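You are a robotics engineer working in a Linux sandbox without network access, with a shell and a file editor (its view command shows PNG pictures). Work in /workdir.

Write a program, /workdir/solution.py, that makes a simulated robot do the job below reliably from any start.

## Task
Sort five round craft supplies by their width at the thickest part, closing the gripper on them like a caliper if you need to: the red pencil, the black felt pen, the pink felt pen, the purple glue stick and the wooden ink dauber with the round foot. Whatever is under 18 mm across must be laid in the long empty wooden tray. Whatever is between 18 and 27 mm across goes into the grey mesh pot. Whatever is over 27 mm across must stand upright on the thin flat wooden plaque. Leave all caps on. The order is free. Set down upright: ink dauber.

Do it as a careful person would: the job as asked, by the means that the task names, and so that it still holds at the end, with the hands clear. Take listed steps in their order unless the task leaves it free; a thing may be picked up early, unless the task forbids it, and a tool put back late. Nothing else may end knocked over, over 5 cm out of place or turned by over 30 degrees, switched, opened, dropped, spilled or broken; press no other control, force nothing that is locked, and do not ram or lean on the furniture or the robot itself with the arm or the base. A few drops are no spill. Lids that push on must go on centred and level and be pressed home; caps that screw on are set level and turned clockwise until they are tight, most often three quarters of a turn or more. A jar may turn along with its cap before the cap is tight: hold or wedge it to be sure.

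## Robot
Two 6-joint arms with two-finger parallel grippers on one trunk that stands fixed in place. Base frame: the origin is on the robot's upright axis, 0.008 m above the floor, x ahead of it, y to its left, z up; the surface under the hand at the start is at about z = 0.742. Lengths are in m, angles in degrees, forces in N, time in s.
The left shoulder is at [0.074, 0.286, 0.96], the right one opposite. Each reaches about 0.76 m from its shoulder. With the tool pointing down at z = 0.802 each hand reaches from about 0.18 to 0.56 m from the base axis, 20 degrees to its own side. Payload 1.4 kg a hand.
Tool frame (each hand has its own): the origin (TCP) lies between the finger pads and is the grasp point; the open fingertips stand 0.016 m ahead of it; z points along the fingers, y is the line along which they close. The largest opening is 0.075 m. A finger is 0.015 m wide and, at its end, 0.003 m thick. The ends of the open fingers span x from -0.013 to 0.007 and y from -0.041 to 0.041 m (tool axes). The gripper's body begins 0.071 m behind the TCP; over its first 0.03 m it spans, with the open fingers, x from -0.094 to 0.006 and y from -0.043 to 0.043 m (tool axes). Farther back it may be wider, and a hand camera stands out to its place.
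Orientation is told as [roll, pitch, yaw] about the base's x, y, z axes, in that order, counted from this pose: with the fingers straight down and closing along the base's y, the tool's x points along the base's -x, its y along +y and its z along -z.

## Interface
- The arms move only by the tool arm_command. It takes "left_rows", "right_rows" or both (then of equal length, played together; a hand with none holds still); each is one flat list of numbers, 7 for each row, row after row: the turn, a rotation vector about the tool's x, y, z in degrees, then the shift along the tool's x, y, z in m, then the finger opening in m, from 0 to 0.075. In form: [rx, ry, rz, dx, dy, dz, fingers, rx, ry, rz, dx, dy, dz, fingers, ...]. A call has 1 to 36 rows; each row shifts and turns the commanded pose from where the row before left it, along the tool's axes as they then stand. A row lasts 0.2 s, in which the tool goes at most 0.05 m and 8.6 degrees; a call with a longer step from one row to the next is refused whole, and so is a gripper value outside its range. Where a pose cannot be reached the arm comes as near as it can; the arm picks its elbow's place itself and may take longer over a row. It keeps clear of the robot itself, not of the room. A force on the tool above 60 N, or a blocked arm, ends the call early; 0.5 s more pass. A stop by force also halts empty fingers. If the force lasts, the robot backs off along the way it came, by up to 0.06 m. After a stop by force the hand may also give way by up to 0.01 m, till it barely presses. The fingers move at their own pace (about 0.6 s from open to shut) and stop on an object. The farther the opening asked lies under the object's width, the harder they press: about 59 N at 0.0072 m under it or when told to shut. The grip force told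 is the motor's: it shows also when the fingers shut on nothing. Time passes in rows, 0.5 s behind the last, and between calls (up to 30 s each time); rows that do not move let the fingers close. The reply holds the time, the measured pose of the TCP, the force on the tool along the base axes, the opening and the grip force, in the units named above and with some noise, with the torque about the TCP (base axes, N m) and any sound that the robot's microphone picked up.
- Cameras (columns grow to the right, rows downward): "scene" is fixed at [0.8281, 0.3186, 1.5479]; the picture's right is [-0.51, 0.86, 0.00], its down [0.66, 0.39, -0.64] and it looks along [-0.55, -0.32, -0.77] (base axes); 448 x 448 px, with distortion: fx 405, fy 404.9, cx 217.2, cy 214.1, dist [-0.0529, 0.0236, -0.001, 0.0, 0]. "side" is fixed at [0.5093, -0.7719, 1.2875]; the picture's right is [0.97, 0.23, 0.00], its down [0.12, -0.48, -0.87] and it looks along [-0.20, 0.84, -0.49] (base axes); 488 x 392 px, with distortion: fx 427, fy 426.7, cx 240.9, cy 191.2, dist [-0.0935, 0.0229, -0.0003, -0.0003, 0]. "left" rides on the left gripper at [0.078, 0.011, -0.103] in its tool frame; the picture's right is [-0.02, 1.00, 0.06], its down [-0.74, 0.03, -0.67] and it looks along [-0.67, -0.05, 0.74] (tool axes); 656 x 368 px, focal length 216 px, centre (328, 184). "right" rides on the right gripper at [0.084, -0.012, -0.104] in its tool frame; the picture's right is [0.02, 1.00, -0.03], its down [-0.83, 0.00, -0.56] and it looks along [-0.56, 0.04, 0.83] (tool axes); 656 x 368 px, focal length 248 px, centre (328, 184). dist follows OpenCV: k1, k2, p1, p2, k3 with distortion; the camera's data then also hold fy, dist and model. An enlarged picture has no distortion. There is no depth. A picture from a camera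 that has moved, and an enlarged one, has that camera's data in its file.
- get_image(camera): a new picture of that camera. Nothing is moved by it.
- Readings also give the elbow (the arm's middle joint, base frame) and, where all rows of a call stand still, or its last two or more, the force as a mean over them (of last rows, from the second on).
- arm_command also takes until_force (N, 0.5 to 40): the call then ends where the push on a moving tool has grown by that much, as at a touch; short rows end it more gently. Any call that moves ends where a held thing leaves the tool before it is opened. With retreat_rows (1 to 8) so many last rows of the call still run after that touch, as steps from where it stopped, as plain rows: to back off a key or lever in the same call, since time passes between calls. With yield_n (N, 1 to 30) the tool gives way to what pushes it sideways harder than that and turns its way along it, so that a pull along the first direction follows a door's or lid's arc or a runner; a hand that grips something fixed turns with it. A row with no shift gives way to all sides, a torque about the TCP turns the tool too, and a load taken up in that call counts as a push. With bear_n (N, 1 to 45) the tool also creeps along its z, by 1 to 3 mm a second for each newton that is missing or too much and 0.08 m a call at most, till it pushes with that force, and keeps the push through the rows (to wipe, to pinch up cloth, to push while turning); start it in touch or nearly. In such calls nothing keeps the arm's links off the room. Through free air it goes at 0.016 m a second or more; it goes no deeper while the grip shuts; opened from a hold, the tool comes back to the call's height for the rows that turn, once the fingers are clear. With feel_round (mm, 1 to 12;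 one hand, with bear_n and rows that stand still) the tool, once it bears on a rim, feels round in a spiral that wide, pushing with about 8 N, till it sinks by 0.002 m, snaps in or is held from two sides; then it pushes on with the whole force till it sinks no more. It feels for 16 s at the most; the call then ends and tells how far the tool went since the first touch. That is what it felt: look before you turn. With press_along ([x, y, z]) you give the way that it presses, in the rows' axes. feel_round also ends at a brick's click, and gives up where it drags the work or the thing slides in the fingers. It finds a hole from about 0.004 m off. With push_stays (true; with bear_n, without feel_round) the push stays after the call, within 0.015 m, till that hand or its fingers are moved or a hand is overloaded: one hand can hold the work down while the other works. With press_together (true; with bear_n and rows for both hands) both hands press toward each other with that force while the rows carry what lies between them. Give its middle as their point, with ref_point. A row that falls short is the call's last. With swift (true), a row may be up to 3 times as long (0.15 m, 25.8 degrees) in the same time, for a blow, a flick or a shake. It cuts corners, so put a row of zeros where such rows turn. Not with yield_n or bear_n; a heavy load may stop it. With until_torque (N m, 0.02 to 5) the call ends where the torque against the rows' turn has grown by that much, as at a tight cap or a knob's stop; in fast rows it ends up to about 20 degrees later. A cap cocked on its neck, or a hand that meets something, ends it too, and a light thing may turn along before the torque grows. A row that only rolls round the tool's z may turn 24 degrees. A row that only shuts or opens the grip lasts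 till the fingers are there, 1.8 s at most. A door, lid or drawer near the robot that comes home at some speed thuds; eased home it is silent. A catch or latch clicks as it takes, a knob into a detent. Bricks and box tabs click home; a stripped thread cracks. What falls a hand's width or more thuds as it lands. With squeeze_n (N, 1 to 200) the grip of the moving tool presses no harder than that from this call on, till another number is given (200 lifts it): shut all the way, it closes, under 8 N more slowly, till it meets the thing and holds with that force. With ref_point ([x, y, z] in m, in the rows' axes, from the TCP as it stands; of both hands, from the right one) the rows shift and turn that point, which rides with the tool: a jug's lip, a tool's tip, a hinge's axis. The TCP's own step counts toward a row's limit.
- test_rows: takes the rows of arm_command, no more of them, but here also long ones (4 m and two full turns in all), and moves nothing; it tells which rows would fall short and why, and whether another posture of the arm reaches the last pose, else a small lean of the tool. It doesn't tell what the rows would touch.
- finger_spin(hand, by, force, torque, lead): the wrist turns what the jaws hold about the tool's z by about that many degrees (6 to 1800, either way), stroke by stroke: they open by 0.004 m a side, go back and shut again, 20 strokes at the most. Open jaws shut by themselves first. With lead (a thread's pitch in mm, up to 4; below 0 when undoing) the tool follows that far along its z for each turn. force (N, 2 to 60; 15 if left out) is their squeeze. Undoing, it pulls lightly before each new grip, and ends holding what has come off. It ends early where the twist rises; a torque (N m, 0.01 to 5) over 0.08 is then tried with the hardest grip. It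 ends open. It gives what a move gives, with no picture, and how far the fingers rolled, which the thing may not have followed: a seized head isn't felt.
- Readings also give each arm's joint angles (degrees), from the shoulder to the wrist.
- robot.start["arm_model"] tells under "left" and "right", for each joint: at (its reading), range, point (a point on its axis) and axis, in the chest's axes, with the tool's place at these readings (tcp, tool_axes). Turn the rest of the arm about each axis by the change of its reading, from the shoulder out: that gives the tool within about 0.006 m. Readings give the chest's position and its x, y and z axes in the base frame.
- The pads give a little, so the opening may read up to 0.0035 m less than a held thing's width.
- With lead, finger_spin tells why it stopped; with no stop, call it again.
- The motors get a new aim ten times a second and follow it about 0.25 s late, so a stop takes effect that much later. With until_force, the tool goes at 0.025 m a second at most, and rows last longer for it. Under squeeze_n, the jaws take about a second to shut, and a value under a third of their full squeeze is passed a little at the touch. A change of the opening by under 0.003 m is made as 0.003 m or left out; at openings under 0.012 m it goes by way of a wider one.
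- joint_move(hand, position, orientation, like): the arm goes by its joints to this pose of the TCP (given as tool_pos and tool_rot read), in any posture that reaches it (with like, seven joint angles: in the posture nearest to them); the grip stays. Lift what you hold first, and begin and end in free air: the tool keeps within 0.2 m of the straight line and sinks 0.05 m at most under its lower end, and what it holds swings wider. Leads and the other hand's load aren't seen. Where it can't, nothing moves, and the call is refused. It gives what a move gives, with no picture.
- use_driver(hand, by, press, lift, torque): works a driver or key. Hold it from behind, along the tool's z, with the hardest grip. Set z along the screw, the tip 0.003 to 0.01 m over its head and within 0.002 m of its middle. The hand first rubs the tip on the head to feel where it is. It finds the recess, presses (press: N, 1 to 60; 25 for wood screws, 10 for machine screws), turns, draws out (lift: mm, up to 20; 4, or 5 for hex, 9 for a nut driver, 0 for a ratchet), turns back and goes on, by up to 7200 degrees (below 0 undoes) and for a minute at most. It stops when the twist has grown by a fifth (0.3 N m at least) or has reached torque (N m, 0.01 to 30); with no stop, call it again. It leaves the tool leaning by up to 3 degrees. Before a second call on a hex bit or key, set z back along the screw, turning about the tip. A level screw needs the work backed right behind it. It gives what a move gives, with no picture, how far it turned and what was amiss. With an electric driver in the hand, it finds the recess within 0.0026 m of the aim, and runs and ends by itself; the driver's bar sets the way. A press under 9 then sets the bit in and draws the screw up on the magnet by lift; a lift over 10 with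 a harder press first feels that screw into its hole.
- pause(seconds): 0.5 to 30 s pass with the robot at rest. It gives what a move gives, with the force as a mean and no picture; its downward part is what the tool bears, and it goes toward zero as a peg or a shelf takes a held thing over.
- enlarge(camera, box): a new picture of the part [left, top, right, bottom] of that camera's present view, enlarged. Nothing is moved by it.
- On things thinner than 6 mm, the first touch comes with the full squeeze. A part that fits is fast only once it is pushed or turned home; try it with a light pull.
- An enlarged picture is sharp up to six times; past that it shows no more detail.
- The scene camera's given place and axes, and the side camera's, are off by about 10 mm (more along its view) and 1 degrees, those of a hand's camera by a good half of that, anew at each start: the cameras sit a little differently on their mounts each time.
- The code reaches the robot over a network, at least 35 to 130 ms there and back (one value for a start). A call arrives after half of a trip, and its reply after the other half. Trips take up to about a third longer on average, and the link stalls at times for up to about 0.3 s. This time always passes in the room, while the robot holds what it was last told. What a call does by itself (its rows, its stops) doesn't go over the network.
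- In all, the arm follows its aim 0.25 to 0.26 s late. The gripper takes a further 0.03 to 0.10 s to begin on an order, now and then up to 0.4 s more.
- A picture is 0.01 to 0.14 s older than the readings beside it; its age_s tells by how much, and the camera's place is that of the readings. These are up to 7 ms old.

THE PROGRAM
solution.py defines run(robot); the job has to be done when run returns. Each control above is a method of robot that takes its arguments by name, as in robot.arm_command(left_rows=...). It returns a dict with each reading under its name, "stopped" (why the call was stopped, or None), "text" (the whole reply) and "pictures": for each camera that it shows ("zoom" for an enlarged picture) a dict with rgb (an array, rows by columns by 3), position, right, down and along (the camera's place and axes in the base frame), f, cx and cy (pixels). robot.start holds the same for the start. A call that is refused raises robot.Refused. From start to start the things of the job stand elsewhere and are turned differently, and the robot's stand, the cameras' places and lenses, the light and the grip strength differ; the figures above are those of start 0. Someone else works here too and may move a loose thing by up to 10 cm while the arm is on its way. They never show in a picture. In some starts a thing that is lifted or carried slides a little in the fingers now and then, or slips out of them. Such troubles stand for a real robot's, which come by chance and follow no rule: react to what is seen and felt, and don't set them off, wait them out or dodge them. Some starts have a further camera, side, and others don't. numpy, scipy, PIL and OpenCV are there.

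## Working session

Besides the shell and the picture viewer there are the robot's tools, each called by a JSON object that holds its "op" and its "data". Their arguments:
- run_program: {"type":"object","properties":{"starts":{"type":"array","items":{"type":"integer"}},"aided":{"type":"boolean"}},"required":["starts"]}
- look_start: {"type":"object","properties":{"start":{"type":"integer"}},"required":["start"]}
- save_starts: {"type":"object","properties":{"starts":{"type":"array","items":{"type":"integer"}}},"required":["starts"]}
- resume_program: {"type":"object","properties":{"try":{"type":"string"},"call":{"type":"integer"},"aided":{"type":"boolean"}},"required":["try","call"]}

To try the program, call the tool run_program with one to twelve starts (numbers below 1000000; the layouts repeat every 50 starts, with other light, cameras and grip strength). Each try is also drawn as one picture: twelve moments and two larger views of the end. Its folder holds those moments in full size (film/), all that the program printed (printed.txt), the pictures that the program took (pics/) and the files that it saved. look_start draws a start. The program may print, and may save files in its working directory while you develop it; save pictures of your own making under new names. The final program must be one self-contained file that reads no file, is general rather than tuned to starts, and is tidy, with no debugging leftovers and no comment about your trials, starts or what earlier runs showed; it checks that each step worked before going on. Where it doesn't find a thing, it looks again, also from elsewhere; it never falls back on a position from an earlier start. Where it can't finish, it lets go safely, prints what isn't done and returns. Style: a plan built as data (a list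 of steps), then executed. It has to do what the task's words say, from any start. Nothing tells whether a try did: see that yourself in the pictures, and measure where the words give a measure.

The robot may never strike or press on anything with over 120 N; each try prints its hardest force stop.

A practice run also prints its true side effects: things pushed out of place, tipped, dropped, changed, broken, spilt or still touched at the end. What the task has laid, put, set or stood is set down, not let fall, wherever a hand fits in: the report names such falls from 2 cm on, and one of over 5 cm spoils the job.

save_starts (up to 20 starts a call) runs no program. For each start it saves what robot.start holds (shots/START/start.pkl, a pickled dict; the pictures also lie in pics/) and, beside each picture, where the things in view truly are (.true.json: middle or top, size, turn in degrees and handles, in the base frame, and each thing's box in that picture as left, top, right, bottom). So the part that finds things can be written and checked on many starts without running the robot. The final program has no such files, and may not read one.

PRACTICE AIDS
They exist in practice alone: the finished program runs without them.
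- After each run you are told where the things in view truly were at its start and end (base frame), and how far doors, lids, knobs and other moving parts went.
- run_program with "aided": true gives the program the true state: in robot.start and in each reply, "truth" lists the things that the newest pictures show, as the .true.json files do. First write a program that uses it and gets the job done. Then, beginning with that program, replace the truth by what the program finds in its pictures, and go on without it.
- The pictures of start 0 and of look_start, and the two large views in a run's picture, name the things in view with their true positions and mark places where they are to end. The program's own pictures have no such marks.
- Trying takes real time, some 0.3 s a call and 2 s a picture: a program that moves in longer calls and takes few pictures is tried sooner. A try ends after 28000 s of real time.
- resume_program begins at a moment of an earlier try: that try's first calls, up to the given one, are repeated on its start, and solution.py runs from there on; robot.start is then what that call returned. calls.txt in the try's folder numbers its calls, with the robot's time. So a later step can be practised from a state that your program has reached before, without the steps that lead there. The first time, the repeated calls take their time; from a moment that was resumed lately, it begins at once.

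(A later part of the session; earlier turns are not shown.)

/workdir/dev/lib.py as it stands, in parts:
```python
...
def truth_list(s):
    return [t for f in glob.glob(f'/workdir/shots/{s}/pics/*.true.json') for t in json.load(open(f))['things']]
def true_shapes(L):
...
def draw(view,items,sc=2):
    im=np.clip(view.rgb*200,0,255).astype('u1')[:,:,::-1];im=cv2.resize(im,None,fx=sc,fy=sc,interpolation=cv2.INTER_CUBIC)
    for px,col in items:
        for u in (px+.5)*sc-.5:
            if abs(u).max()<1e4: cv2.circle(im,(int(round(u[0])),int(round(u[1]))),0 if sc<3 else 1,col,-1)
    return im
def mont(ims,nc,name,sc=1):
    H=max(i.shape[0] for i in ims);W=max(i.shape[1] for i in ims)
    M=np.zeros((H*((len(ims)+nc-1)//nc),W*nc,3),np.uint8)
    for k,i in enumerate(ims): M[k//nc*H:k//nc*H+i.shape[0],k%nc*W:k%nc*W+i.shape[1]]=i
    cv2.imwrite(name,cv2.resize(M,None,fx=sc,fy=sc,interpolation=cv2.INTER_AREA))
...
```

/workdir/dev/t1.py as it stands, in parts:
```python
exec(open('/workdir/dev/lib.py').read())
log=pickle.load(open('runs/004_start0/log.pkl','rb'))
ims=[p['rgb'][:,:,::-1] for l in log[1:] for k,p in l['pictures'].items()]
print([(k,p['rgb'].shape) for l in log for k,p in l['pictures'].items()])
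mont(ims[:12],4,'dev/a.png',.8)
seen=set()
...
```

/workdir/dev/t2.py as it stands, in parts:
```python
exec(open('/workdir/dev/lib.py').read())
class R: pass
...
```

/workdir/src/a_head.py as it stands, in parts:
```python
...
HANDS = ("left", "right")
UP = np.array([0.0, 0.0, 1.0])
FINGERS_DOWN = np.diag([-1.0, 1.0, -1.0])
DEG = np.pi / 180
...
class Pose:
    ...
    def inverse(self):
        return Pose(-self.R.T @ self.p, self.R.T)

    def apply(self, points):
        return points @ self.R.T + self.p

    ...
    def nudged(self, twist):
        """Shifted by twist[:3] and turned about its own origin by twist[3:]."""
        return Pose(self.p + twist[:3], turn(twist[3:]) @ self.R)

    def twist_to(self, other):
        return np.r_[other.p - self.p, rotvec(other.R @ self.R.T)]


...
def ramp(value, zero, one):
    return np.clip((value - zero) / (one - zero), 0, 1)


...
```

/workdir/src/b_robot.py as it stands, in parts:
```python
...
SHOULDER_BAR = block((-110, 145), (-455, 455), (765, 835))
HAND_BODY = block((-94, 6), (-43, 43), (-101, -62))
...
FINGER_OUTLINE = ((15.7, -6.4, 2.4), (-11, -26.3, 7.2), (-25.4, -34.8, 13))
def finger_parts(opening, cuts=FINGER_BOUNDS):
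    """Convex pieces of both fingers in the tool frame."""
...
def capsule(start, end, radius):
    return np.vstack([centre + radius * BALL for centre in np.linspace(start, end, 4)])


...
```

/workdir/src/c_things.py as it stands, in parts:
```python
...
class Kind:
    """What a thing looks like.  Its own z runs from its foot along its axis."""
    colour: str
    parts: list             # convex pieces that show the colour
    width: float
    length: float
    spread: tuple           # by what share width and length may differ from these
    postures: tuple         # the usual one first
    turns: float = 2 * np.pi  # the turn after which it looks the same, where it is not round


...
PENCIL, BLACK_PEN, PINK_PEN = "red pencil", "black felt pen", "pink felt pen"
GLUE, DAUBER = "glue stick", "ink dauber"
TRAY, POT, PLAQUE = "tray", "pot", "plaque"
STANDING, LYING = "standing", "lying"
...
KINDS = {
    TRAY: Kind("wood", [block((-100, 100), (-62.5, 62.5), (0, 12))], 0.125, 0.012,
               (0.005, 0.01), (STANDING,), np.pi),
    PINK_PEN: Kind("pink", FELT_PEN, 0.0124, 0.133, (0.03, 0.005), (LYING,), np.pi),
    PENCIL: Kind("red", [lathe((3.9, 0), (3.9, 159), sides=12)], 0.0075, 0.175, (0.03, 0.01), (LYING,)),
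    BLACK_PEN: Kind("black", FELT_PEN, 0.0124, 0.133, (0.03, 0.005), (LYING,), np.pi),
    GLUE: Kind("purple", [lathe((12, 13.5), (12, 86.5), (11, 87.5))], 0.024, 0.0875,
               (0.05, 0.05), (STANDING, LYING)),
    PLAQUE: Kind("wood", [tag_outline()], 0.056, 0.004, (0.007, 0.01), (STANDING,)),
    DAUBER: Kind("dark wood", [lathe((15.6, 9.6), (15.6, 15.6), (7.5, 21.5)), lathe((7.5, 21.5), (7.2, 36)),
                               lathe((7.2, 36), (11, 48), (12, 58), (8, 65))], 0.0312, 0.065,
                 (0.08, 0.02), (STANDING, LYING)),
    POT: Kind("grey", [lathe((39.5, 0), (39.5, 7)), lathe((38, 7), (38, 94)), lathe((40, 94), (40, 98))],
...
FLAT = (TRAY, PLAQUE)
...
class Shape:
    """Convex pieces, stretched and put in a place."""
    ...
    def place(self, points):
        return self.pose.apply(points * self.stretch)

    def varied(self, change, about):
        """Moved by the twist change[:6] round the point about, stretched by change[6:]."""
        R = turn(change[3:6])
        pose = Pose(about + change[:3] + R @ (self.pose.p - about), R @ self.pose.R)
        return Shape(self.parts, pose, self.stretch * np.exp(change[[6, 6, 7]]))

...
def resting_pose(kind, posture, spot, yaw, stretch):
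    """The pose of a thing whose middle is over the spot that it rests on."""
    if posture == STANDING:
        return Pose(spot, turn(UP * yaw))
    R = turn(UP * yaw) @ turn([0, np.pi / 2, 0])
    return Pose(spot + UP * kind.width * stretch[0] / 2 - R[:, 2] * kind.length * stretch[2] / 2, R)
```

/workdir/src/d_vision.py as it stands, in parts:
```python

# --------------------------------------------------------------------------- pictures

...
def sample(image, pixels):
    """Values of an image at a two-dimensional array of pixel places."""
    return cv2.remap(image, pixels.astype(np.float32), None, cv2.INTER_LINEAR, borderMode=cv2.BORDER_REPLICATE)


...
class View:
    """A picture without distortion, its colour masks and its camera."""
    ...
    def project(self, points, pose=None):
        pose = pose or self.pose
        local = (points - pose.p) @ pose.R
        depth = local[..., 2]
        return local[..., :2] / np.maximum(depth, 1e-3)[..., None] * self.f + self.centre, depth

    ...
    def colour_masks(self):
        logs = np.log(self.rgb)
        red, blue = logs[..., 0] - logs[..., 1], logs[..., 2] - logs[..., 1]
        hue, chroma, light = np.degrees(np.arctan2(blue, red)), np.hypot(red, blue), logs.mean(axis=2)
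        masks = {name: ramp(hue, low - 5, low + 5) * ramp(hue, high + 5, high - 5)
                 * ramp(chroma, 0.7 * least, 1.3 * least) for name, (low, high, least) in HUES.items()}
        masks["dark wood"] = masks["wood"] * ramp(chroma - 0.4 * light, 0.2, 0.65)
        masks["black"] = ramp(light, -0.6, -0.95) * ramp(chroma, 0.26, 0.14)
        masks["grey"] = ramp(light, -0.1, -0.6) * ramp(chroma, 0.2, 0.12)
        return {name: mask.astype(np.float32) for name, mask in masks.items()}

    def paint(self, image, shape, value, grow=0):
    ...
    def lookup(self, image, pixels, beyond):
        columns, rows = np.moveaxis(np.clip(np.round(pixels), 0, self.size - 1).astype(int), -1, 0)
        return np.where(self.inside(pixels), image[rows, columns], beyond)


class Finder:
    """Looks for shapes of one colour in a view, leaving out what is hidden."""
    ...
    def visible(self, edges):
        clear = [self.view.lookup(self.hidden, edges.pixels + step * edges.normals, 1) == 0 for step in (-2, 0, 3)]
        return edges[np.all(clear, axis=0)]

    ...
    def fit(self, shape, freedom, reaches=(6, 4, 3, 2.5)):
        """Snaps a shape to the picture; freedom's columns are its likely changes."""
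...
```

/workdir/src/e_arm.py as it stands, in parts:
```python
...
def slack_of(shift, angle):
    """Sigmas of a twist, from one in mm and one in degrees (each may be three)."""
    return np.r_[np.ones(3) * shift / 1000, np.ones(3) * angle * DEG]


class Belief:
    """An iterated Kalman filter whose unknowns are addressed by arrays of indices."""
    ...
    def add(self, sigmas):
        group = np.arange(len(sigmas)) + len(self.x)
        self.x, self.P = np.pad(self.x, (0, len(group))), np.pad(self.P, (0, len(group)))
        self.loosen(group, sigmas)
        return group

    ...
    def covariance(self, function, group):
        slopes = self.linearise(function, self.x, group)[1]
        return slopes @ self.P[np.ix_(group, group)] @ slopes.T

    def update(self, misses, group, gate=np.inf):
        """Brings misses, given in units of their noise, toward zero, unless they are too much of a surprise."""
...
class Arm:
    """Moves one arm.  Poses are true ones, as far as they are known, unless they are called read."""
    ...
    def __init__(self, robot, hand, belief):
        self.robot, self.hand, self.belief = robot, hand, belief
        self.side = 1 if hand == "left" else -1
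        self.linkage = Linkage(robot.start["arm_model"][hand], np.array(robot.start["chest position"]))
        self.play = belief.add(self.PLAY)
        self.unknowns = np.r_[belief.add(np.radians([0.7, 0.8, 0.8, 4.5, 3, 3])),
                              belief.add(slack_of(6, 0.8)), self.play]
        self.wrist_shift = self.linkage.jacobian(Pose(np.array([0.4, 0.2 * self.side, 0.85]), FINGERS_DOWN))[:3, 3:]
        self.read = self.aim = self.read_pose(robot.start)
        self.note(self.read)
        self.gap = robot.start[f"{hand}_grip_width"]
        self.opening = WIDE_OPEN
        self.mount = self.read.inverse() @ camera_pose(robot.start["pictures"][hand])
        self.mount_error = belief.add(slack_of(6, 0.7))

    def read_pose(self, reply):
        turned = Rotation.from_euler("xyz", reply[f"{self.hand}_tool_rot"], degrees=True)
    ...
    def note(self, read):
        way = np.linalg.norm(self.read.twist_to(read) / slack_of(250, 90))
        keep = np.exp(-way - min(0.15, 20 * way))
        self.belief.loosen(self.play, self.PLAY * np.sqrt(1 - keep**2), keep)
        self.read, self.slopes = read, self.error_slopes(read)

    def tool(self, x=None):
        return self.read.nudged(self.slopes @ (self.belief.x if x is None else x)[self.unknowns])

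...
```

```bash
cd /workdir; cat runs/006_start63/out.txt; python - <<'E'
p='/workdir/src/c_things.py';s=open(p).read()
s=s.replace('''    turns: float = 2 * np.pi  # the turn after which it looks the same, where it is not round
''','''    turns: float = np.pi    # the turn after which its outline is the same again
    mark: tuple = None      # colour and place along z of what tells its ends apart, if the outline does not
''')
s=s.replace('''0.125, 0.012,
               (0.005, 0.01), (STANDING,), np.pi),''','''0.125, 0.012, (0.005, 0.01), (STANDING,)),''')
s=s.replace("(LYING,), np.pi)","(LYING,))")
s=s.replace("0.175, (0.03, 0.01), (LYING,)),",'0.175, (0.03, 0.01), (LYING,),\n                 mark=("wood", 0.164)),')
s=s.replace("(0.05, 0.05), (STANDING, LYING)),",'(0.05, 0.05), (STANDING, LYING), mark=("pale", 0.0625)),')
s=s.replace("(0.007, 0.01), (STANDING,)),","(0.007, 0.01), (STANDING,), 2 * np.pi),")
s=s.replace("(0.08, 0.02), (STANDING, LYING)),","(0.05, 0.02), (STANDING, LYING), 2 * np.pi),")
open(p,'w').write(s)
p='/workdir/src/d_vision.py';s=open(p).read()
s=s.replace('''        return {name: mask.astype''','''        masks["pale"] = ramp(light, -0.8, 0) * ramp(chroma, 0.6, 0.1)
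        return {name: mask.astype''')
s+='''
    def sweep(self, kind, posture, spots, stretch, count=4):
        """The shapes that score best among those resting on any of the spots, each in another place."""
        def resting(spot, yaw):
            return Shape(kind.parts, resting_pose(kind, posture, spot, yaw, stretch), stretch)

        pixels = self.view.project(spots + UP * resting(np.zeros(3), 0).middle[2])[0]
        spots = spots[self.view.lookup(cv2.dilate(self.mask, None) * (self.hidden == 0), pixels, 0) > 0.3]
        is_round = posture == STANDING and kind.length > kind.width
        yaws = [0] if is_round else np.arange(0, kind.turns, min(10 * DEG, 1.5 * kind.width / kind.length))
        tiles, found = np.floor(spots[:, :2] / 0.1) @ [100, 1], []
        for tile in np.unique(tiles):
            here = spots[tiles == tile]
            centre = here.mean(axis=0)
            scores = np.array([self.scores(resting(centre, yaw), here - centre, 0.003) for yaw in yaws])
            yaw, spot = np.unravel_index(scores.argmax(), scores.shape)
            found.append((scores.max(), resting(here[spot], yaws[yaw])))
        return [shape for score, shape in sorted(found, key=lambda entry: -entry[0])[:count] if score > 0.2]

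    def mark_shown(self, shape, colour, place):
        """By how much a mark shows better at its place than it would with the shape turned end for end."""
        heights = np.vstack(shape.parts)[:, 2]
        places = np.array([[place], [heights.min() + heights.max() - place]]) + np.linspace(-0.002, 0.002, 5)
        pixels = self.view.project(shape.place(places[..., None] * UP))[0]
        values = np.where(self.view.lookup(self.hidden, pixels, 1), 0.3, sample(self.view.masks[colour], pixels))
        return values[0].mean() - values[1].mean()
'''
open(p,'w').write(s)
E
cat > src/f_world.py <<'E'


# --------------------------------------------------------------------------- what is known of the table

class Thing:
    """A thing and where it is believed to be: over the table's top, or in the tool frame of its carrier."""

    def __init__(self, name, world):
        self.name, self.kind, self.world = name, KINDS[name], world
        self.unknowns = world.belief.add(np.r_[np.zeros(6), self.kind.spread])
        self.anchor = self.carrier = None
        self.trust = 0.0        # grows with each picture that shows it where it is believed to be
        self.end_votes = 0.0

    def frame(self, x=None):
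        return self.carrier.tool(x) if self.carrier else Pose(UP * self.world.table(x), np.eye(3))

    def shape(self, x=None):
        x = self.world.belief.x if x is None else x
        shape = Shape(self.kind.parts, self.anchor)
        shape = shape.varied(x[self.unknowns], self.anchor.apply(UP * self.kind.length / 2))
        return Shape(shape.parts, self.frame(x) @ shape.pose, shape.stretch)

    def put(self, pose, sigmas, carrier=None):
        self.carrier = carrier
        self.anchor = self.frame().inverse() @ pose
        self.world.belief.loosen(self.unknowns[:6], sigmas, keep=0.0)

    def loosen(self, sigmas):
        self.world.belief.loosen(self.unknowns[:6], sigmas)

    def turn_end_for_end(self):
        heights = np.vstack(self.kind.parts)[:, 2] * self.stretch[2]
        self.anchor = self.anchor @ Pose(UP * (heights.min() + heights.max()), FINGERS_DOWN)
        self.end_votes = -self.end_votes

    @property
    def stretch(self):
        return np.exp(self.world.belief.x[self.unknowns[[6, 6, 7]]])

    @property
    def width(self):
        return self.kind.width * self.stretch[0]

    @property
    def length(self):
        return self.kind.length * self.stretch[2]

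    @property
    def pose(self):
        return self.shape().pose

    @property
    def middle(self):
        return self.pose.apply(UP * self.length / 2)


class World:
    """Turns pictures into knowledge of the things, the arms and the cameras."""
    SPOTS = np.mgrid[0.15:0.74:0.004, -0.54:0.54:0.004, 0:1].reshape(3, -1).T
    AT_REST = slack_of(np.array([60, 60, 0.3]), np.array([0.2, 0.2, 20]))

    def __init__(self, robot):
        self.robot, self.belief = robot, Belief()
        self.height, self.edge_bias = self.belief.add([0.012]), self.belief.add([0.0])
        self.arms = {hand: Arm(robot, hand, self.belief) for hand in HANDS}
        self.fixed = {name: self.belief.add(slack_of(15, 1.3)) for name in robot.start["pictures"] if name not in HANDS}
        self.things = {name: Thing(name, self) for name in KINDS}

    def table(self, x=None):
        return 0.75 + (self.belief.x if x is None else x)[self.height[0]]

    def known(self):
        return [thing for thing in self.things.values() if thing.anchor]

    def digest(self, camera, picture):
        view, arm = View(picture, self.table()), self.arms.get(camera)
        if arm:
            arm.note(view.told @ arm.mount.inverse())
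            view.eye, view.unknowns = arm.camera, np.r_[arm.unknowns, arm.mount_error]
            self.match_fingers(view, arm)
        else:
            view.eye, view.unknowns = lambda x: view.told.nudged(x[self.fixed[camera]]), self.fixed[camera]
        view.pose = view.eye(self.belief.x)
        view.robot = self.robot_mask(view, arm)
        quality = {thing: self.track(view, thing) for thing in sorted(self.known(), key=lambda thing: -thing.trust)}
        for thing in self.things.values():
            if thing.trust < 1.3 and not thing.carrier:
                self.search(view, thing, quality.get(thing))
        return view

    def match_fingers(self, view, arm):
        """Learns from the outline of the fingers how the camera sits on its hand."""
        group = arm.mount_error
        doubt = np.sqrt(self.belief.P[group, group][:3].max())
        if doubt < 0.002:
            return
        fingers = Shape(finger_parts(arm.gap, FINGER_OUTLINE), Pose(np.zeros(3), np.eye(3)))
        view.pose = arm.mount.nudged(self.belief.x[group])
        finder = Finder(view, "black", np.zeros(view.rgb.shape[:2], np.uint8))
        shifts = np.mgrid[-8:9, -8:9, -8:9].reshape(3, -1).T * doubt / 3
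        shifted = Shape(fingers.parts, fingers.pose.shifted(shifts[finder.scores(fingers, shifts, 0.001).argmax()]))
        match = finder.fit(shifted, np.eye(8, 6) * slack_of(3, 0.7))
        self.last_fingers = match
        if match.quality > 0.4:
            self.learn(view, match.edges, lambda x: fingers, lambda x: arm.mount.nudged(x[group]), group)

    def robot_mask(self, view, owner):
        mask, origin = np.zeros(view.rgb.shape[:2], np.uint8), Pose(np.zeros(3), np.eye(3))
        view.paint(mask, Shape([SHOULDER_BAR], origin), 1)
        for arm in self.arms.values():
            view.paint(mask, Shape(finger_parts(arm.gap) + [HAND_BODY], arm.tool()), 1, 2)
            links = arm.linkage.links(arm.read)
            view.paint(mask, Shape(links[:2] if arm is owner else links, origin), 1)
            if arm is not owner:
                view.paint(mask, Shape([arm.camera_body], arm.tool()), 1)
        return mask

    def finder(self, view, thing, searching=False):
        """A finder that leaves out the robot and the things that may be in front."""
        def distance(of):
            return np.linalg.norm((of.middle - view.pose.p)[:2])

        hidden = view.robot.copy()
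        for other in self.known():
            if other is thing or other.trust <= 0:
                continue
            if other.name in FLAT:
                hides = thing.name in FLAT
            elif searching or other.carrier or other.name == POT and distance(other) < distance(thing) + 0.04:
                hides = True
            else:
                hides = other.middle[2] > thing.middle[2] + 0.02 or distance(other) < distance(thing)
            if hides:
                view.paint(hidden, other.shape(), 1, 1)
        return Finder(view, thing.kind.colour, hidden)

    def track(self, view, thing):
        """Looks for a thing where it should be; gives how well it shows there, or None if it cannot show."""
        thing.loosen(slack_of(np.array([3, 0.2, 3]), np.array([0.7, 4, 0.7])) if thing.carrier else 0.005 * self.AT_REST)
        finder, shape = self.finder(view, thing), thing.shape()
        outline = view.outline(shape, spacing=7)
        shown = len(finder.visible(outline)) / max(len(outline), 1)
        if shown < 0.25:
            return None
        middle = Pose(shape.pose.inverse().apply(shape.middle), np.eye(3))

        def seen_from_here(x):
            pose = view.pose @ view.eye(x).inverse() @ thing.shape(x).pose @ middle
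            return np.r_[(shape.pose @ middle).twist_to(pose), x[thing.unknowns[6:]]]

        spread = self.belief.covariance(seen_from_here, self.group(view, thing))
        spread += np.diag(np.r_[slack_of(0.7, 0.5), 0.015, 0.005] ** 2)
        across = np.linalg.svd([shape.middle - view.pose.p])[2][1:]
        reach = 0.004 + 3 * np.sqrt(np.linalg.eigvalsh(across @ spread @ across.T)[-1])
        grid = np.mgrid[-1:1:25j, -1:1:25j].reshape(2, -1).T
        shifts = reach * grid @ across
        best = np.argmax(finder.scores(shape, shifts, 0.001 + reach / 20) - 0.1 * np.sum(grid**2, axis=1))
        match = finder.fit(Shape(shape.parts, shape.pose.shifted(shifts[best]), shape.stretch),
                           1.5 * np.linalg.cholesky(spread))
        self.last_match = match
        if match.quality < 0.5:
            thing.trust = min(thing.trust, 1.5) - shown * (1 - match.quality)
            return 0.0
        self.accept(view, thing, match)
        return match.quality

    def search(self, view, thing, quality):
        """Looks all over the table for a thing, or for a better match than the present one."""
        finder, kind = self.finder(view, thing, searching=True), thing.kind
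        doubt = np.sqrt(np.diag(self.belief.covariance(lambda x: view.pose.twist_to(view.eye(x)), view.unknowns)))
        freedom = np.diag(np.r_[doubt + slack_of(np.array([4, 4, 3]), np.array([2, 2, 5])), kind.spread])
        matches = [finder.fit(shape, freedom) for posture in kind.postures
                   for shape in finder.sweep(kind, posture, self.SPOTS + UP * self.table(), thing.stretch)]
        best = max((match for match in matches if match.shown > 0.55), key=lambda match: match.quality, default=None)
        self.last_matches = matches
        if best and best.quality > max(0.62, thing.trust if quality is None else quality + 0.1):
            pose = best.shape.pose
            posture = STANDING if pose.R[2, 2] > 0.7 else LYING
            way = pose.R[:, 0 if posture == STANDING else 2]
            spot = np.r_[pose.apply(UP * thing.length / 2)[:2], self.table()]
            thing.put(resting_pose(kind, posture, spot, np.arctan2(way[1], way[0]), thing.stretch), self.AT_REST)
            thing.trust = thing.end_votes = 0.0
            self.accept(view, thing, best)

    def group(self, view, thing):
        return np.unique(np.r_[view.unknowns, thing.unknowns, thing.carrier.unknowns if thing.carrier else self.height])

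    def accept(self, view, thing, match):
        """Learns from a match; one that the thing's known place cannot explain means that it has moved."""
        for sigmas in (np.zeros(6), self.AT_REST / 3, slack_of(8, 8)):
            thing.loosen(sigmas)
            if self.learn(view, match.edges, thing.shape, view.eye, self.group(view, thing)):
                thing.trust = min(2.0, max(thing.trust, 0) + match.quality * np.sqrt(match.shown))
                break
        view.pose = view.eye(self.belief.x)
        if thing.kind.mark and abs(match.shape.pose.R[2, 2]) < 0.3 and not thing.carrier:
            thing.end_votes += self.finder(view, thing).mark_shown(match.shape, *thing.kind.mark)
            if thing.end_votes < 0:
                thing.turn_end_for_end()

    def learn(self, view, edges, shape_at, eye, group):
        edges = edges[::len(edges) // 60 + 1]
        depth = view.project(shape_at(self.belief.x).place(edges.points), eye(self.belief.x))[1]
        noise = np.hypot(0.45, 0.0003 * view.f / depth) * np.sqrt(max(1, len(edges) / 16))

        def misses(x):
            pixels = view.project(shape_at(x).place(edges.points), eye(x))[0]
            return (np.sum((pixels - edges.pixels) * edges.normals, axis=1) + 100 * x[self.edge_bias]) / noise

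        self.belief.loosen(self.edge_bias, [0.003], keep=0.0)
        return self.belief.update(misses, np.r_[group, self.edge_bias], gate=45)
E
python - <<'E'
p='/workdir/src/e_arm.py';s=open(p).read()
s=s.replace('''        self.mount_error = belief.add(slack_of(6, 0.7))
''','''        self.mount_error = belief.add(slack_of(6, 0.7))
        self.camera_body = capsule(np.array([0, 0, -0.14]), self.mount.apply(-0.012 * UP), 0.032)
''')
open(p,'w').write(s)
E
cat > dev/off1.py <<'E'
exec(open('/workdir/dev/lib.py').read())
import time
class R: pass
V='-v' in sys.argv
def err(t,S):
    if not t.anchor: return '--'
    sh=S[t.name];m=sh.pose.apply(UP*t.kind.length*sh.stretch[2]/2);e=(t.middle-m)*1000
    return f"{e[0]:.0f},{e[1]:.0f},{e[2]:.0f}"+('F' if t.name in(PENCIL,GLUE,DAUBER) and t.pose.R[:,2]@sh.pose.R[:,2]<.9 else '')
ot,os_,ol=World.track,World.search,World.learn
def track(w,v,t):
    q=ot(w,v,t)
    if q is not None: ev.append(f'{t.name[:4]}:{w.last_match.quality*100:.0f}/{w.last_match.shown*100:.0f}');dr.append((w.last_match.edges.pixels,(0,255,0) if q else (0,0,255)))
    return q
def search(w,v,t,q):
    a=t.anchor;os_(w,v,t,q);ev.append(f'?{t.name[:4]}'+str(sorted([int(m.quality*100) for m in w.last_matches if m.shown>.55])[::-1][:3]).replace(' ','')+('*' if t.anchor is not a else ''))
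def learn(w,*a):
    r=ol(w,*a)
    if not r: ev.append('GATE')
    return r
World.track,World.search,World.learn=track,search,learn
for f in [a for a in sys.argv[1:] if a[0]!='-']:
    R.start,log=pickle.load(open(f+'/log.pkl','rb'));w=World(R);z,S=true_shapes(truth_list(int(f.split('start')[1])%50));ims=[]
    for cam,pic,arms,truth in log:
        for h,(p,Rm,g) in arms.items(): w.arms[h].note(Pose(p,Rm));w.arms[h].gap=g
        ev=[];dr=[];w.last_fingers=None;t0=time.time();v=w.digest(cam,pic)
        if V: print(' ',cam,f'{time.time()-t0:.1f}s',f'F{w.last_fingers.quality:.2f}' if w.last_fingers else '',' '.join(ev))
        im=draw(v,[(v.outline(t.shape()).pixels,(255,0,0)) for t in w.known()]+dr+([(w.last_fingers.edges.pixels,(0,255,255))] if w.last_fingers else []),1)
        cs,_=cv2.findContours(v.robot,cv2.RETR_LIST,cv2.CHAIN_APPROX_NONE);cv2.drawContours(im,cs,-1,(0,128,255),1);ims.append(im)
    print(f[-3:],f'z{(w.table()-z)*1000:.1f}',' '.join(f'{t.name[:4]}({t.trust:.1f}){err(t,S)}' for t in w.things.values()),'| w',' '.join(f'{w.things[n].width*1000:.1f}/{KINDS[n].width*S[n].stretch[0]*1000:.1f} {w.things[n].length*1000:.1f}/{KINDS[n].length*S[n].stretch[2]*1000:.1f}' for n in (GLUE,DAUBER,POT)))
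    mont(ims,3,'dev/a.png')
E
python dev/off1.py -v runs/006_start50
```

```text
scene [  0.         181.38768681] [382.0047728 447.       ] (448, 448, 3) 429.5 388.5
side [  0.         179.43333624] [292.22859108 391.        ] (392, 488, 3) 796.4 487.9
left [-0.4        -0.9        -0.4        -0.27884244  0.48918239  0.15428553]
left [ 3.         -0.6        -2.1        -0.21682847  0.18161848 -0.09965073]
right [ 1.7         1.2         0.          0.15576758  0.56044706 -0.44045197]
right [ 2.7        -0.8        -1.2         0.31644019  0.17281573  0.09947607]
right [-0.5         2.6         1.9         0.03918961 -0.42245118 -0.60078266]
  scene 7.6s  ?tray[96,96,43]* ?pink[100,97]* ?red [100,75,40]* ?blac[100,87,51]* ?glue[96,96,93]* ?plaq[93,54,45]* ?ink [100,90,60]* ?pot[100,50,50]*Traceback (most recent call last):
  File "/workdir/dev/off1.py", line 25, in <module>
    ev=[];dr=[];w.last_fingers=None;t0=time.time();v=w.digest(cam,pic)
                                                     ~~~~~~~~^^^^^^^^^
  File "/workdir/src/f_world.py", line 86, in digest
    quality = {thing: self.track(view, thing) for thing in sorted(self.known(), key=lambda thing: -thing.trust)}
                      ~~~~~~~~~~^^^^^^^^^^^^^
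  File "/workdir/dev/off1.py", line 11, in track
    q=ot(w,v,t)
  File "/workdir/src/f_world.py", line 155, in track
    reach = 0.004 + 3 * np.sqrt(np.linalg.eigvalsh(across @ spread @ across.T)[-1])
                                                   ~~~~~~~^~~~~~~~
ValueError: matmul: Input operand 1 has a mismatch in its core dimension 0, with gufunc signature (n?,k),(k,m?)->(n?,m?) (size 8 is different from 3)
```

View /workdir/dev/a.png

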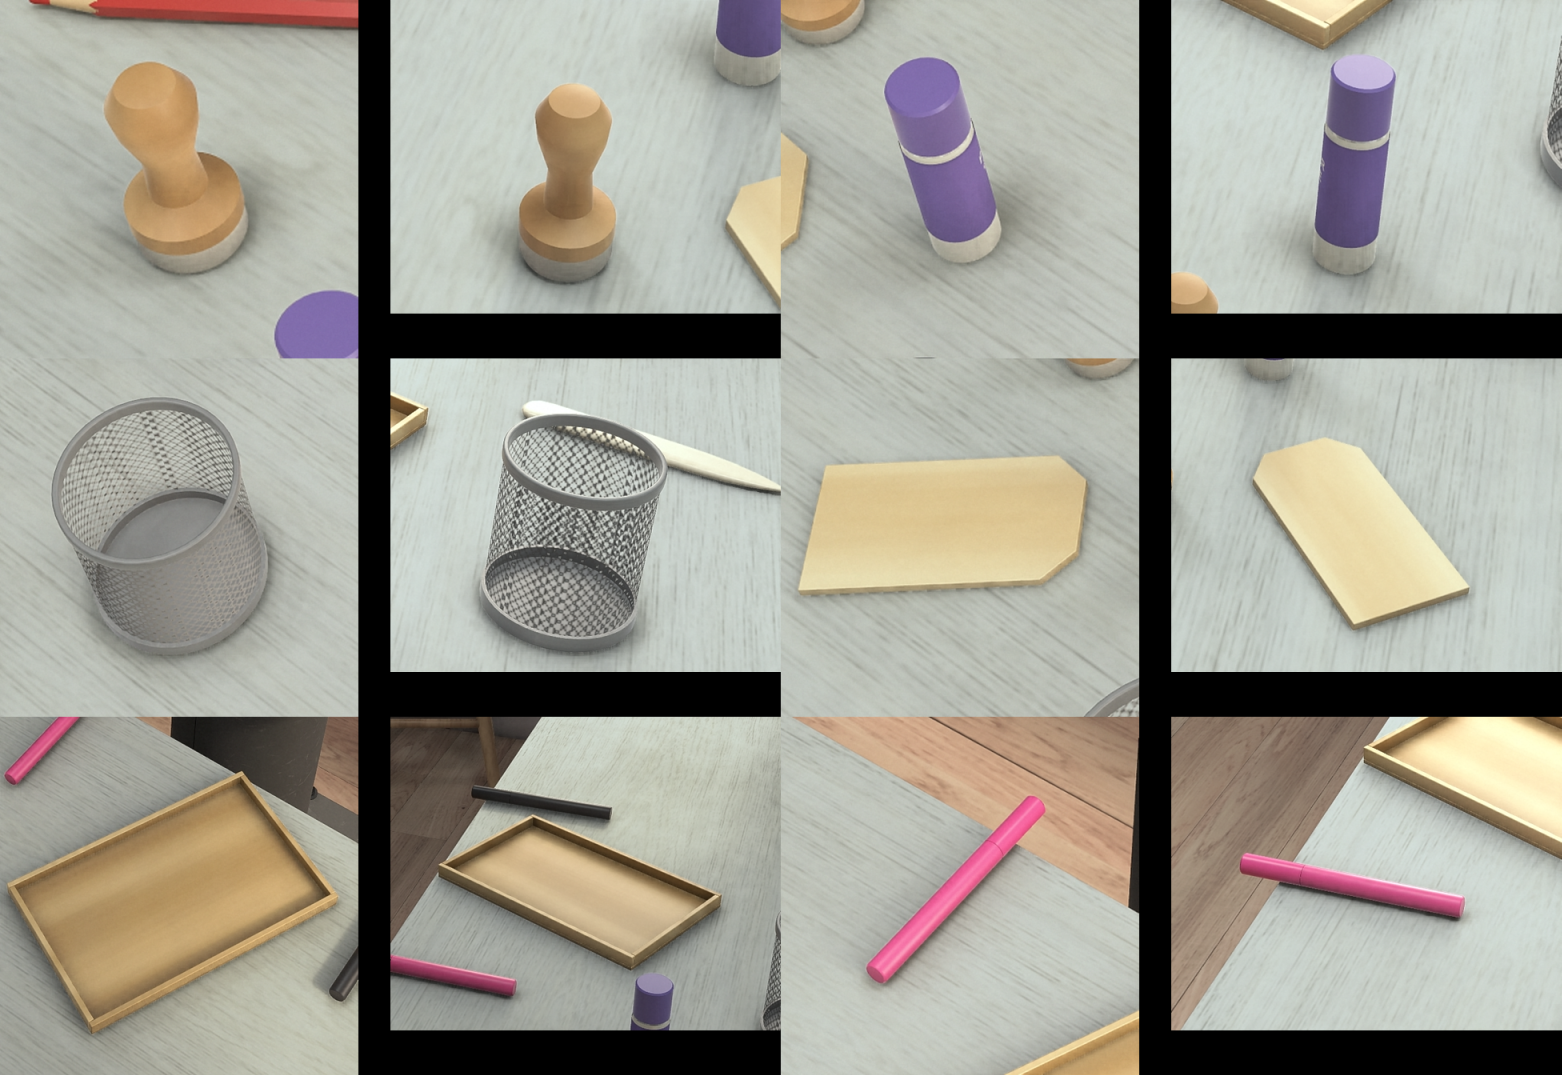

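```bash
cd /workdir; sed -i 's/across @ spread @ across.T/across @ spread[:3, :3] @ across.T/' src/f_world.py; export OMP_NUM_THREADS=1; python dev/off1.py -v runs/006_start50 && python dev/off1.py runs/006_start*
```

```text
  scene 8.3s  ?tray[96,96,43]* ?pink[100,97]* ?red [100,75,40]* ?blac[100,87,51]* ?glue[96,96,93]* ?plaq[93,54,45]* ?ink [100,90,60]* ?pot[100,50,50]*
  side 0.1s  pink:92/100 red :88/100 blac:100/100 ink :100/91 pot:99/100 tray:94/100 glue:95/100 plaq:90/49
  left 1.7s F0.68 blac:100/100 ink :98/100 pink:88/100 tray:90/76 red :100/100 plaq:20/43 ?plaq[42,25]
  left 0.8s  tray:99/78 pink:100/50 blac:87/100 ?plaq[45]
  right 0.3s F0.70 tray:95/71 pink:92/95 red :92/100 blac:100/100 ink :92/100 pot:100/33 glue:98/100 plaq:100/52
  right 0.2s  tray:100/89 pink:100/46 red :46/84 blac:100/29 glue:100/100 ink :100/100 plaq:76/88 ?red [44,44,11]
  right 0.2s  tray:99/60 pink:98/100 glue:98/100 plaq:92/98 ink :97/79 pot:100/45 red :61/92
t50 z-4.5 tray(2.0)-4,1,-5 pink(2.0)-4,-1,-4 red (1.6)-3,-2,-4 blac(2.0)-5,4,-4 glue(2.0)-1,-1,-4 plaq(2.0)-1,-3,-5 ink (2.0)-2,-3,-5 pot(2.0)-1,-0,-4 | w 23.9/23.8 88.0/86.7 31.7/31.2 64.1/65.0 78.5/75.0 91.5/91.0
t50 z-4.5 tray(2.0)-4,1,-5 pink(2.0)-4,-1,-4 red (1.6)-3,-2,-4 blac(2.0)-5,4,-4 glue(2.0)-1,-1,-4 plaq(2.0)-1,-3,-5 ink (2.0)-2,-3,-5 pot(2.0)-1,-0,-4 | w 23.9/23.8 88.0/86.7 31.7/31.2 64.1/65.0 78.5/75.0 91.5/91.0
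t52 z-2.8 tray(2.0)-2,-1,-3 pink(2.0)-3,-2,-2 red (2.0)-7,-7,-3 blac(2.0)-0,0,-3 glue(2.0)-4,-5,-2 plaq(2.0)-4,-7,-3 ink (2.0)-7,-5,-3 pot(2.0)-1,-5,-2 | w 24.4/25.0 92.8/91.2 31.2/31.2 65.1/65.0 86.0/82.0 98.7/99.0
t54 z-4.3 tray(2.0)-1,5,-5 pink(2.0)-3,4,-4 red (2.0)-3,-2,-5 blac(2.0)-2,8,-4 glue(2.0)-4,-1,-4 plaq(2.0)-4,-0,-4 ink (2.0)-2,0,-5 pot(2.0)-1,0,-2 | w 22.8/22.9 84.2/83.4 31.5/31.2 63.9/65.0 85.5/81.0 106.6/103.0
t58 z-5.9 tray(2.0)-1,-1,-7 pink(2.0)-0,-4,-6 red (2.0)-1,-6,-6 blac(2.0)-2,1,-6 glue(2.0)2,-6,-5 plaq(2.0)4,-4,-6 ink (2.0)2,-5,-6 pot(2.0)3,-3,-5 | w 22.7/22.6 83.6/82.3 31.4/31.2 64.6/65.0 77.9/74.0 104.1/104.0
t61 z-2.0 tray(2.0)2,0,-2 pink(2.0)-0,-1,-2 red (2.0)0,-0,-2 blac(2.0)4,1,-1 glue(2.0)0,-4,-1 plaq(2.0)-1,-5,-2 ink (2.0)-2,-3,-3 pot(2.0)2,-3,-4 | w 24.2/24.4 90.8/88.9 31.8/31.2 64.4/65.0 83.9/80.8 94.6/99.0
t63 z8.6 tray(2.0)-4,-1,8 pink(2.0)-2,0,9 red (1.7)-4,19,8 blac(2.0)9,2,9 glue(1.9)-1,2,-24 plaq(2.0)2,2,-12 ink (2.0)0,-0,-8 pot(2.0)2,-0,-2 | w 23.4/22.6 82.1/82.3 31.1/31.2 64.9/65.0 82.2/77.9 105.7/99.0
t67 z-0.8 tray(2.0)-0,-1,-2 pink(2.0)-1,-2,-1 red (2.0)-0,-2,-1 blac(2.0)1,-1,-1 glue(2.0)-3,-6,-0 plaq(2.0)0,-5,-1 ink (2.0)-0,-4,-1 pot(2.0)2,-4,-1 | w 23.8/24.1 88.6/87.8 31.3/31.2 63.6/65.0 81.6/77.9 97.5/99.0
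t71 z-5.3 tray(2.0)-1,2,-6 pink(2.0)-1,0,-5 red (2.0)2,-1,-5 blac(2.0)-1,5,-5 glue(2.0)-1,-1,-4 plaq(2.0)1,-2,-5 ink (2.0)-1,-3,-6 pot(2.0)1,-1,-5 | w 25.5/25.6 95.3/93.4 31.4/31.2 63.7/65.0 89.9/86.0 94.9/95.0
```

```bash
cd /workdir; export OMP_NUM_THREADS=1; python dev/off1.py -v runs/006_start63
```

```text
  scene 4.9s  ?tray[90,54,53]* ?pink[95,85,9]* ?red [85,82,6]* ?blac[100,74,47]* ?glue[96,92,79]* ?plaq[82,81,78]* ?ink [91,83,81]* ?pot[98,39,32]*
  side 1.4s  blac:100/100 pot:86/97 pink:95/100 tray:79/95 red :100/59 plaq:96/44 ?glue[] ?ink [52,36,35]
  left 2.2s F0.69 blac:82/68 pink:94/100 tray:95/66 red :99/100 GATE plaq:68/80 GATE glue:96/71 ink :13/100 ?ink [97,97,56]*
  left 0.1s  tray:92/82 blac:100/100 pot:98/62 ink :88/58
  right 2.8s F0.69 tray:76/100 pink:86/100 GATE red :79/100 GATE blac:80/100 plaq:25/37 glue:0/100 GATE GATE ink :90/76 GATE GATE ?glue[91,58,53]* GATE GATE ?plaq[92,60]*
  right 0.2s  red :28/30 ink :80/100 pot:100/40 glue:95/100 plaq:95/82 ?red [59,23,14]
  right 0.2s  tray:100/26 GATE pink:96/56 ink :97/100 GATE GATE pot:97/62 plaq:100/100 GATE red :87/100
t63 z8.6 tray(2.0)-4,-1,8 pink(2.0)-2,0,9 red (1.7)-4,19,8 blac(2.0)9,2,9 glue(1.9)-1,2,-24 plaq(2.0)2,2,-12 ink (2.0)0,-0,-8 pot(2.0)2,-0,-2 | w 23.4/22.6 82.1/82.3 31.1/31.2 64.9/65.0 82.2/77.9 105.7/99.0
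```

View /workdir/dev/a.png

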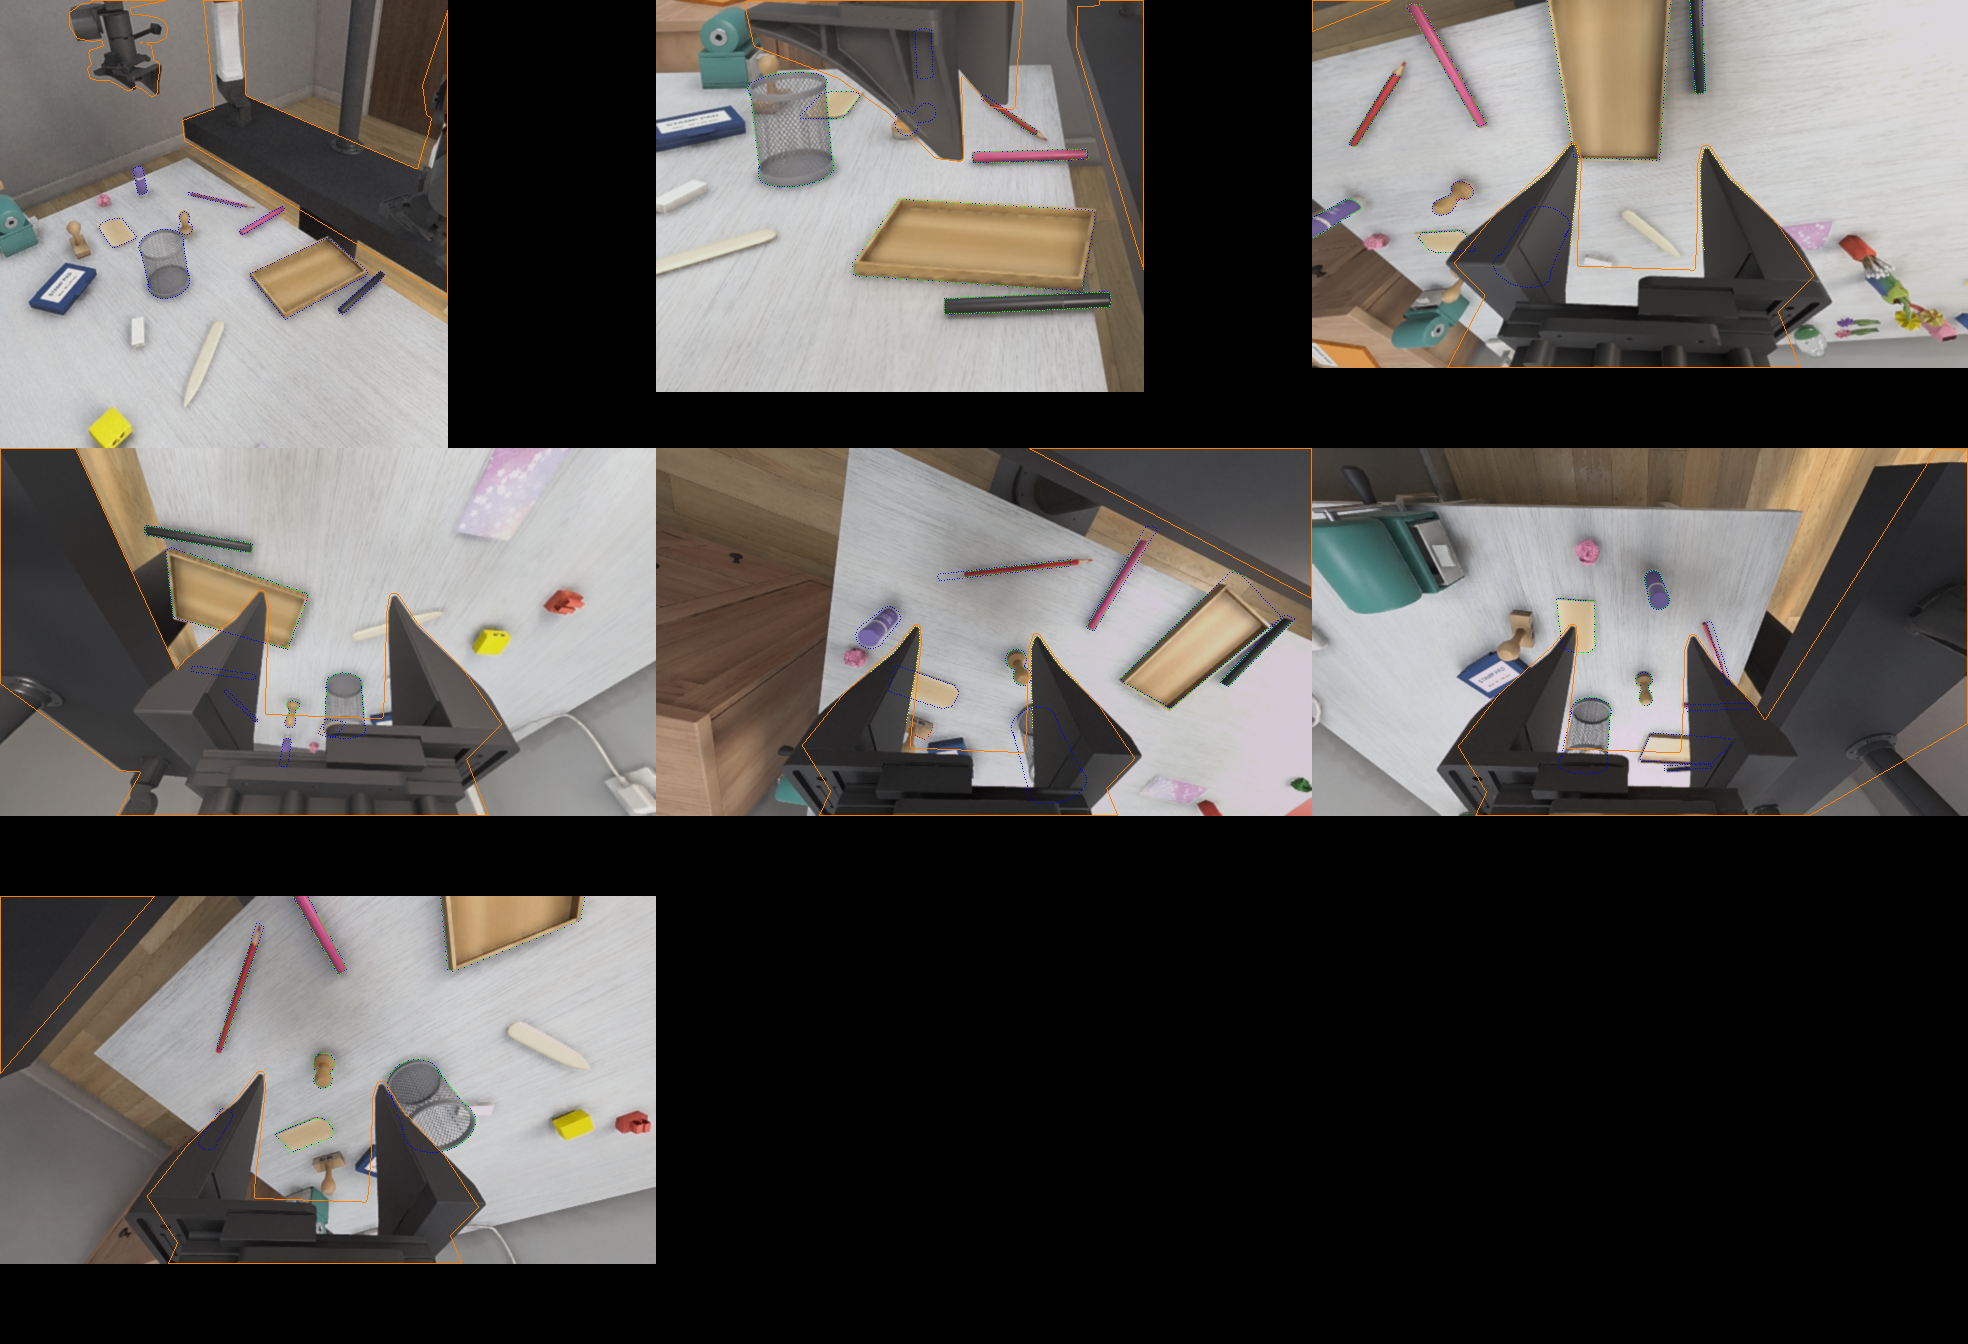

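```bash
cd /workdir; export OMP_NUM_THREADS=1; python - <<'E'
p='/workdir/dev/off1.py';s=open(p).read()
s=s.replace("        im=draw(","        if '-e' in sys.argv: print('     ',f'z{(w.table()-z)*1000:.1f}',' '.join(f'{t.name[:4]} {err(t,S)}' for t in w.things.values()),v.told.twist_to(v.pose)/slack_of(1,1))\n        im=draw(")
open(p,'w').write(s)
p='/workdir/src/f_world.py';s=open(p).read()
old=s[s.index("        matches = [finder.fit"):s.index("            pose = best.shape.pose")]
s=s.replace(old,'''        matches = [finder.fit(shape, freedom) for posture in kind.postures
                   for shape in finder.sweep(kind, posture, self.SPOTS + UP * self.table(), thing.stretch)]
        for match in matches:
            match.quality -= 0.15 * (posture_of(match.shape.pose) != kind.postures[0])
        best = max((match for match in matches if match.shown > 0.55), key=lambda match: match.quality, default=None)
        self.last_matches = matches
        if best and best.quality > max(0.62, thing.trust if quality is None else quality + 0.1):
''').replace("posture = STANDING if pose.R[2, 2] > 0.7 else LYING","posture = posture_of(pose)")
open(p,'w').write(s)
p='/workdir/src/c_things.py';s=open(p).read()
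s+='''

def posture_of(pose):
    return STANDING if abs(pose.R[2, 2]) > 0.7 else LYING
'''
open(p,'w').write(s)
E
python dev/off1.py -v -e runs/006_start63
```

```text
  scene 5.0s  ?tray[90,54,53]* ?pink[95,85,9]* ?red [85,82,6]* ?blac[100,74,47]* ?glue[96,92,64]* ?plaq[82,81,78]* ?ink [83,81,76]* ?pot[100,32,32]*
      z-5.5 tray -16,-27,-5 pink -22,-38,-5 red  -16,-58,-6 blac -14,-25,-5 glue -24,-60,-4 plaq -19,-56,-5 ink  -20,-44,-6 pot -15,-38,-2 [ 1.2 -1.2 -0.6 -1.6  0.2  0.1]
  side 1.3s  blac:100/100 pot:86/98 pink:95/100 tray:79/95 red :100/59 plaq:96/46 ?glue[] ?ink [35,34,33]
      z-2.9 tray -15,-18,-3 pink -19,-29,-3 red  -16,-46,-3 blac -14,-17,-3 glue -20,-47,-2 plaq -15,-42,-3 ink  -17,-33,-3 pot -14,-29,1 [ -4.  -11.3  -9.1  -0.8   0.4  -0.9]
  left 0.3s F0.69 blac:83/68 pink:93/100 tray:95/66 red :99/100 GATE plaq:73/80 GATE glue:96/71 ink :98/100
      z-5.1 tray -7,-6,-5 pink -8,-11,-5 red  -5,-22,-5 blac -6,-5,-5 glue -4,-25,-4 plaq -0,-24,-5 ink  -4,-14,-5 pot -5,-14,-2 [-4.3 -7.7 -5.5 -0.6 -0.2  3.3]
  left 0.1s  tray:86/85 blac:100/100 pot:97/60 ink :86/58
      z-4.0 tray -7,-5,-4 pink -8,-10,-4 red  -6,-21,-4 blac -6,-4,-4 glue -6,-23,-3 plaq -2,-22,-4 ink  -6,-13,-4 pot -4,-12,-1 [-9.9 -3.  -6.7 -1.8  0.8  3.1]
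  right 0.2s F0.69 tray:81/100 pink:100/100 red :100/100 blac:90/100 plaq:79/68 ink :82/72 glue:98/100
      z-5.0 tray -5,2,-6 pink -6,-2,-5 red  -4,-8,-5 blac -4,3,-5 glue -5,-7,-5 plaq -3,-6,-5 ink  -4,-5,-5 pot -2,-4,-2 [ 1.2 -9.8  3.4  0.3  2.8 -0.8]
  right 0.1s  red :59/63 glue:92/100 plaq:83/80 ink :86/100 pot:100/43
      z-5.2 tray -5,1,-6 pink -6,-3,-6 red  -4,-8,-5 blac -4,3,-5 glue -5,-8,-5 plaq -3,-7,-5 ink  -4,-6,-6 pot -2,-3,-2 [ -1.  -11.1  -3.9   0.4   3.   -0.4]
  right 0.1s  pink:95/60 red :100/100 plaq:82/100 ink :97/100 pot:96/62
      z-5.3 tray -5,1,-6 pink -6,-2,-6 red  -5,-8,-5 blac -4,3,-5 glue -6,-7,-5 plaq -3,-6,-5 ink  -4,-5,-6 pot -2,-3,-2 [ 2.6 -8.9 -1.1 -0.4  2.1 -0.6]
t63 z-5.3 tray(2.0)-5,1,-6 pink(2.0)-6,-2,-6 red (2.0)-5,-8,-5 blac(2.0)-4,3,-5 glue(2.0)-6,-7,-5 plaq(2.0)-3,-6,-5 ink (2.0)-4,-5,-6 pot(2.0)-2,-3,-2 | w 23.0/22.6 83.4/82.3 31.3/31.2 63.5/65.0 82.1/77.9 105.4/99.0
```

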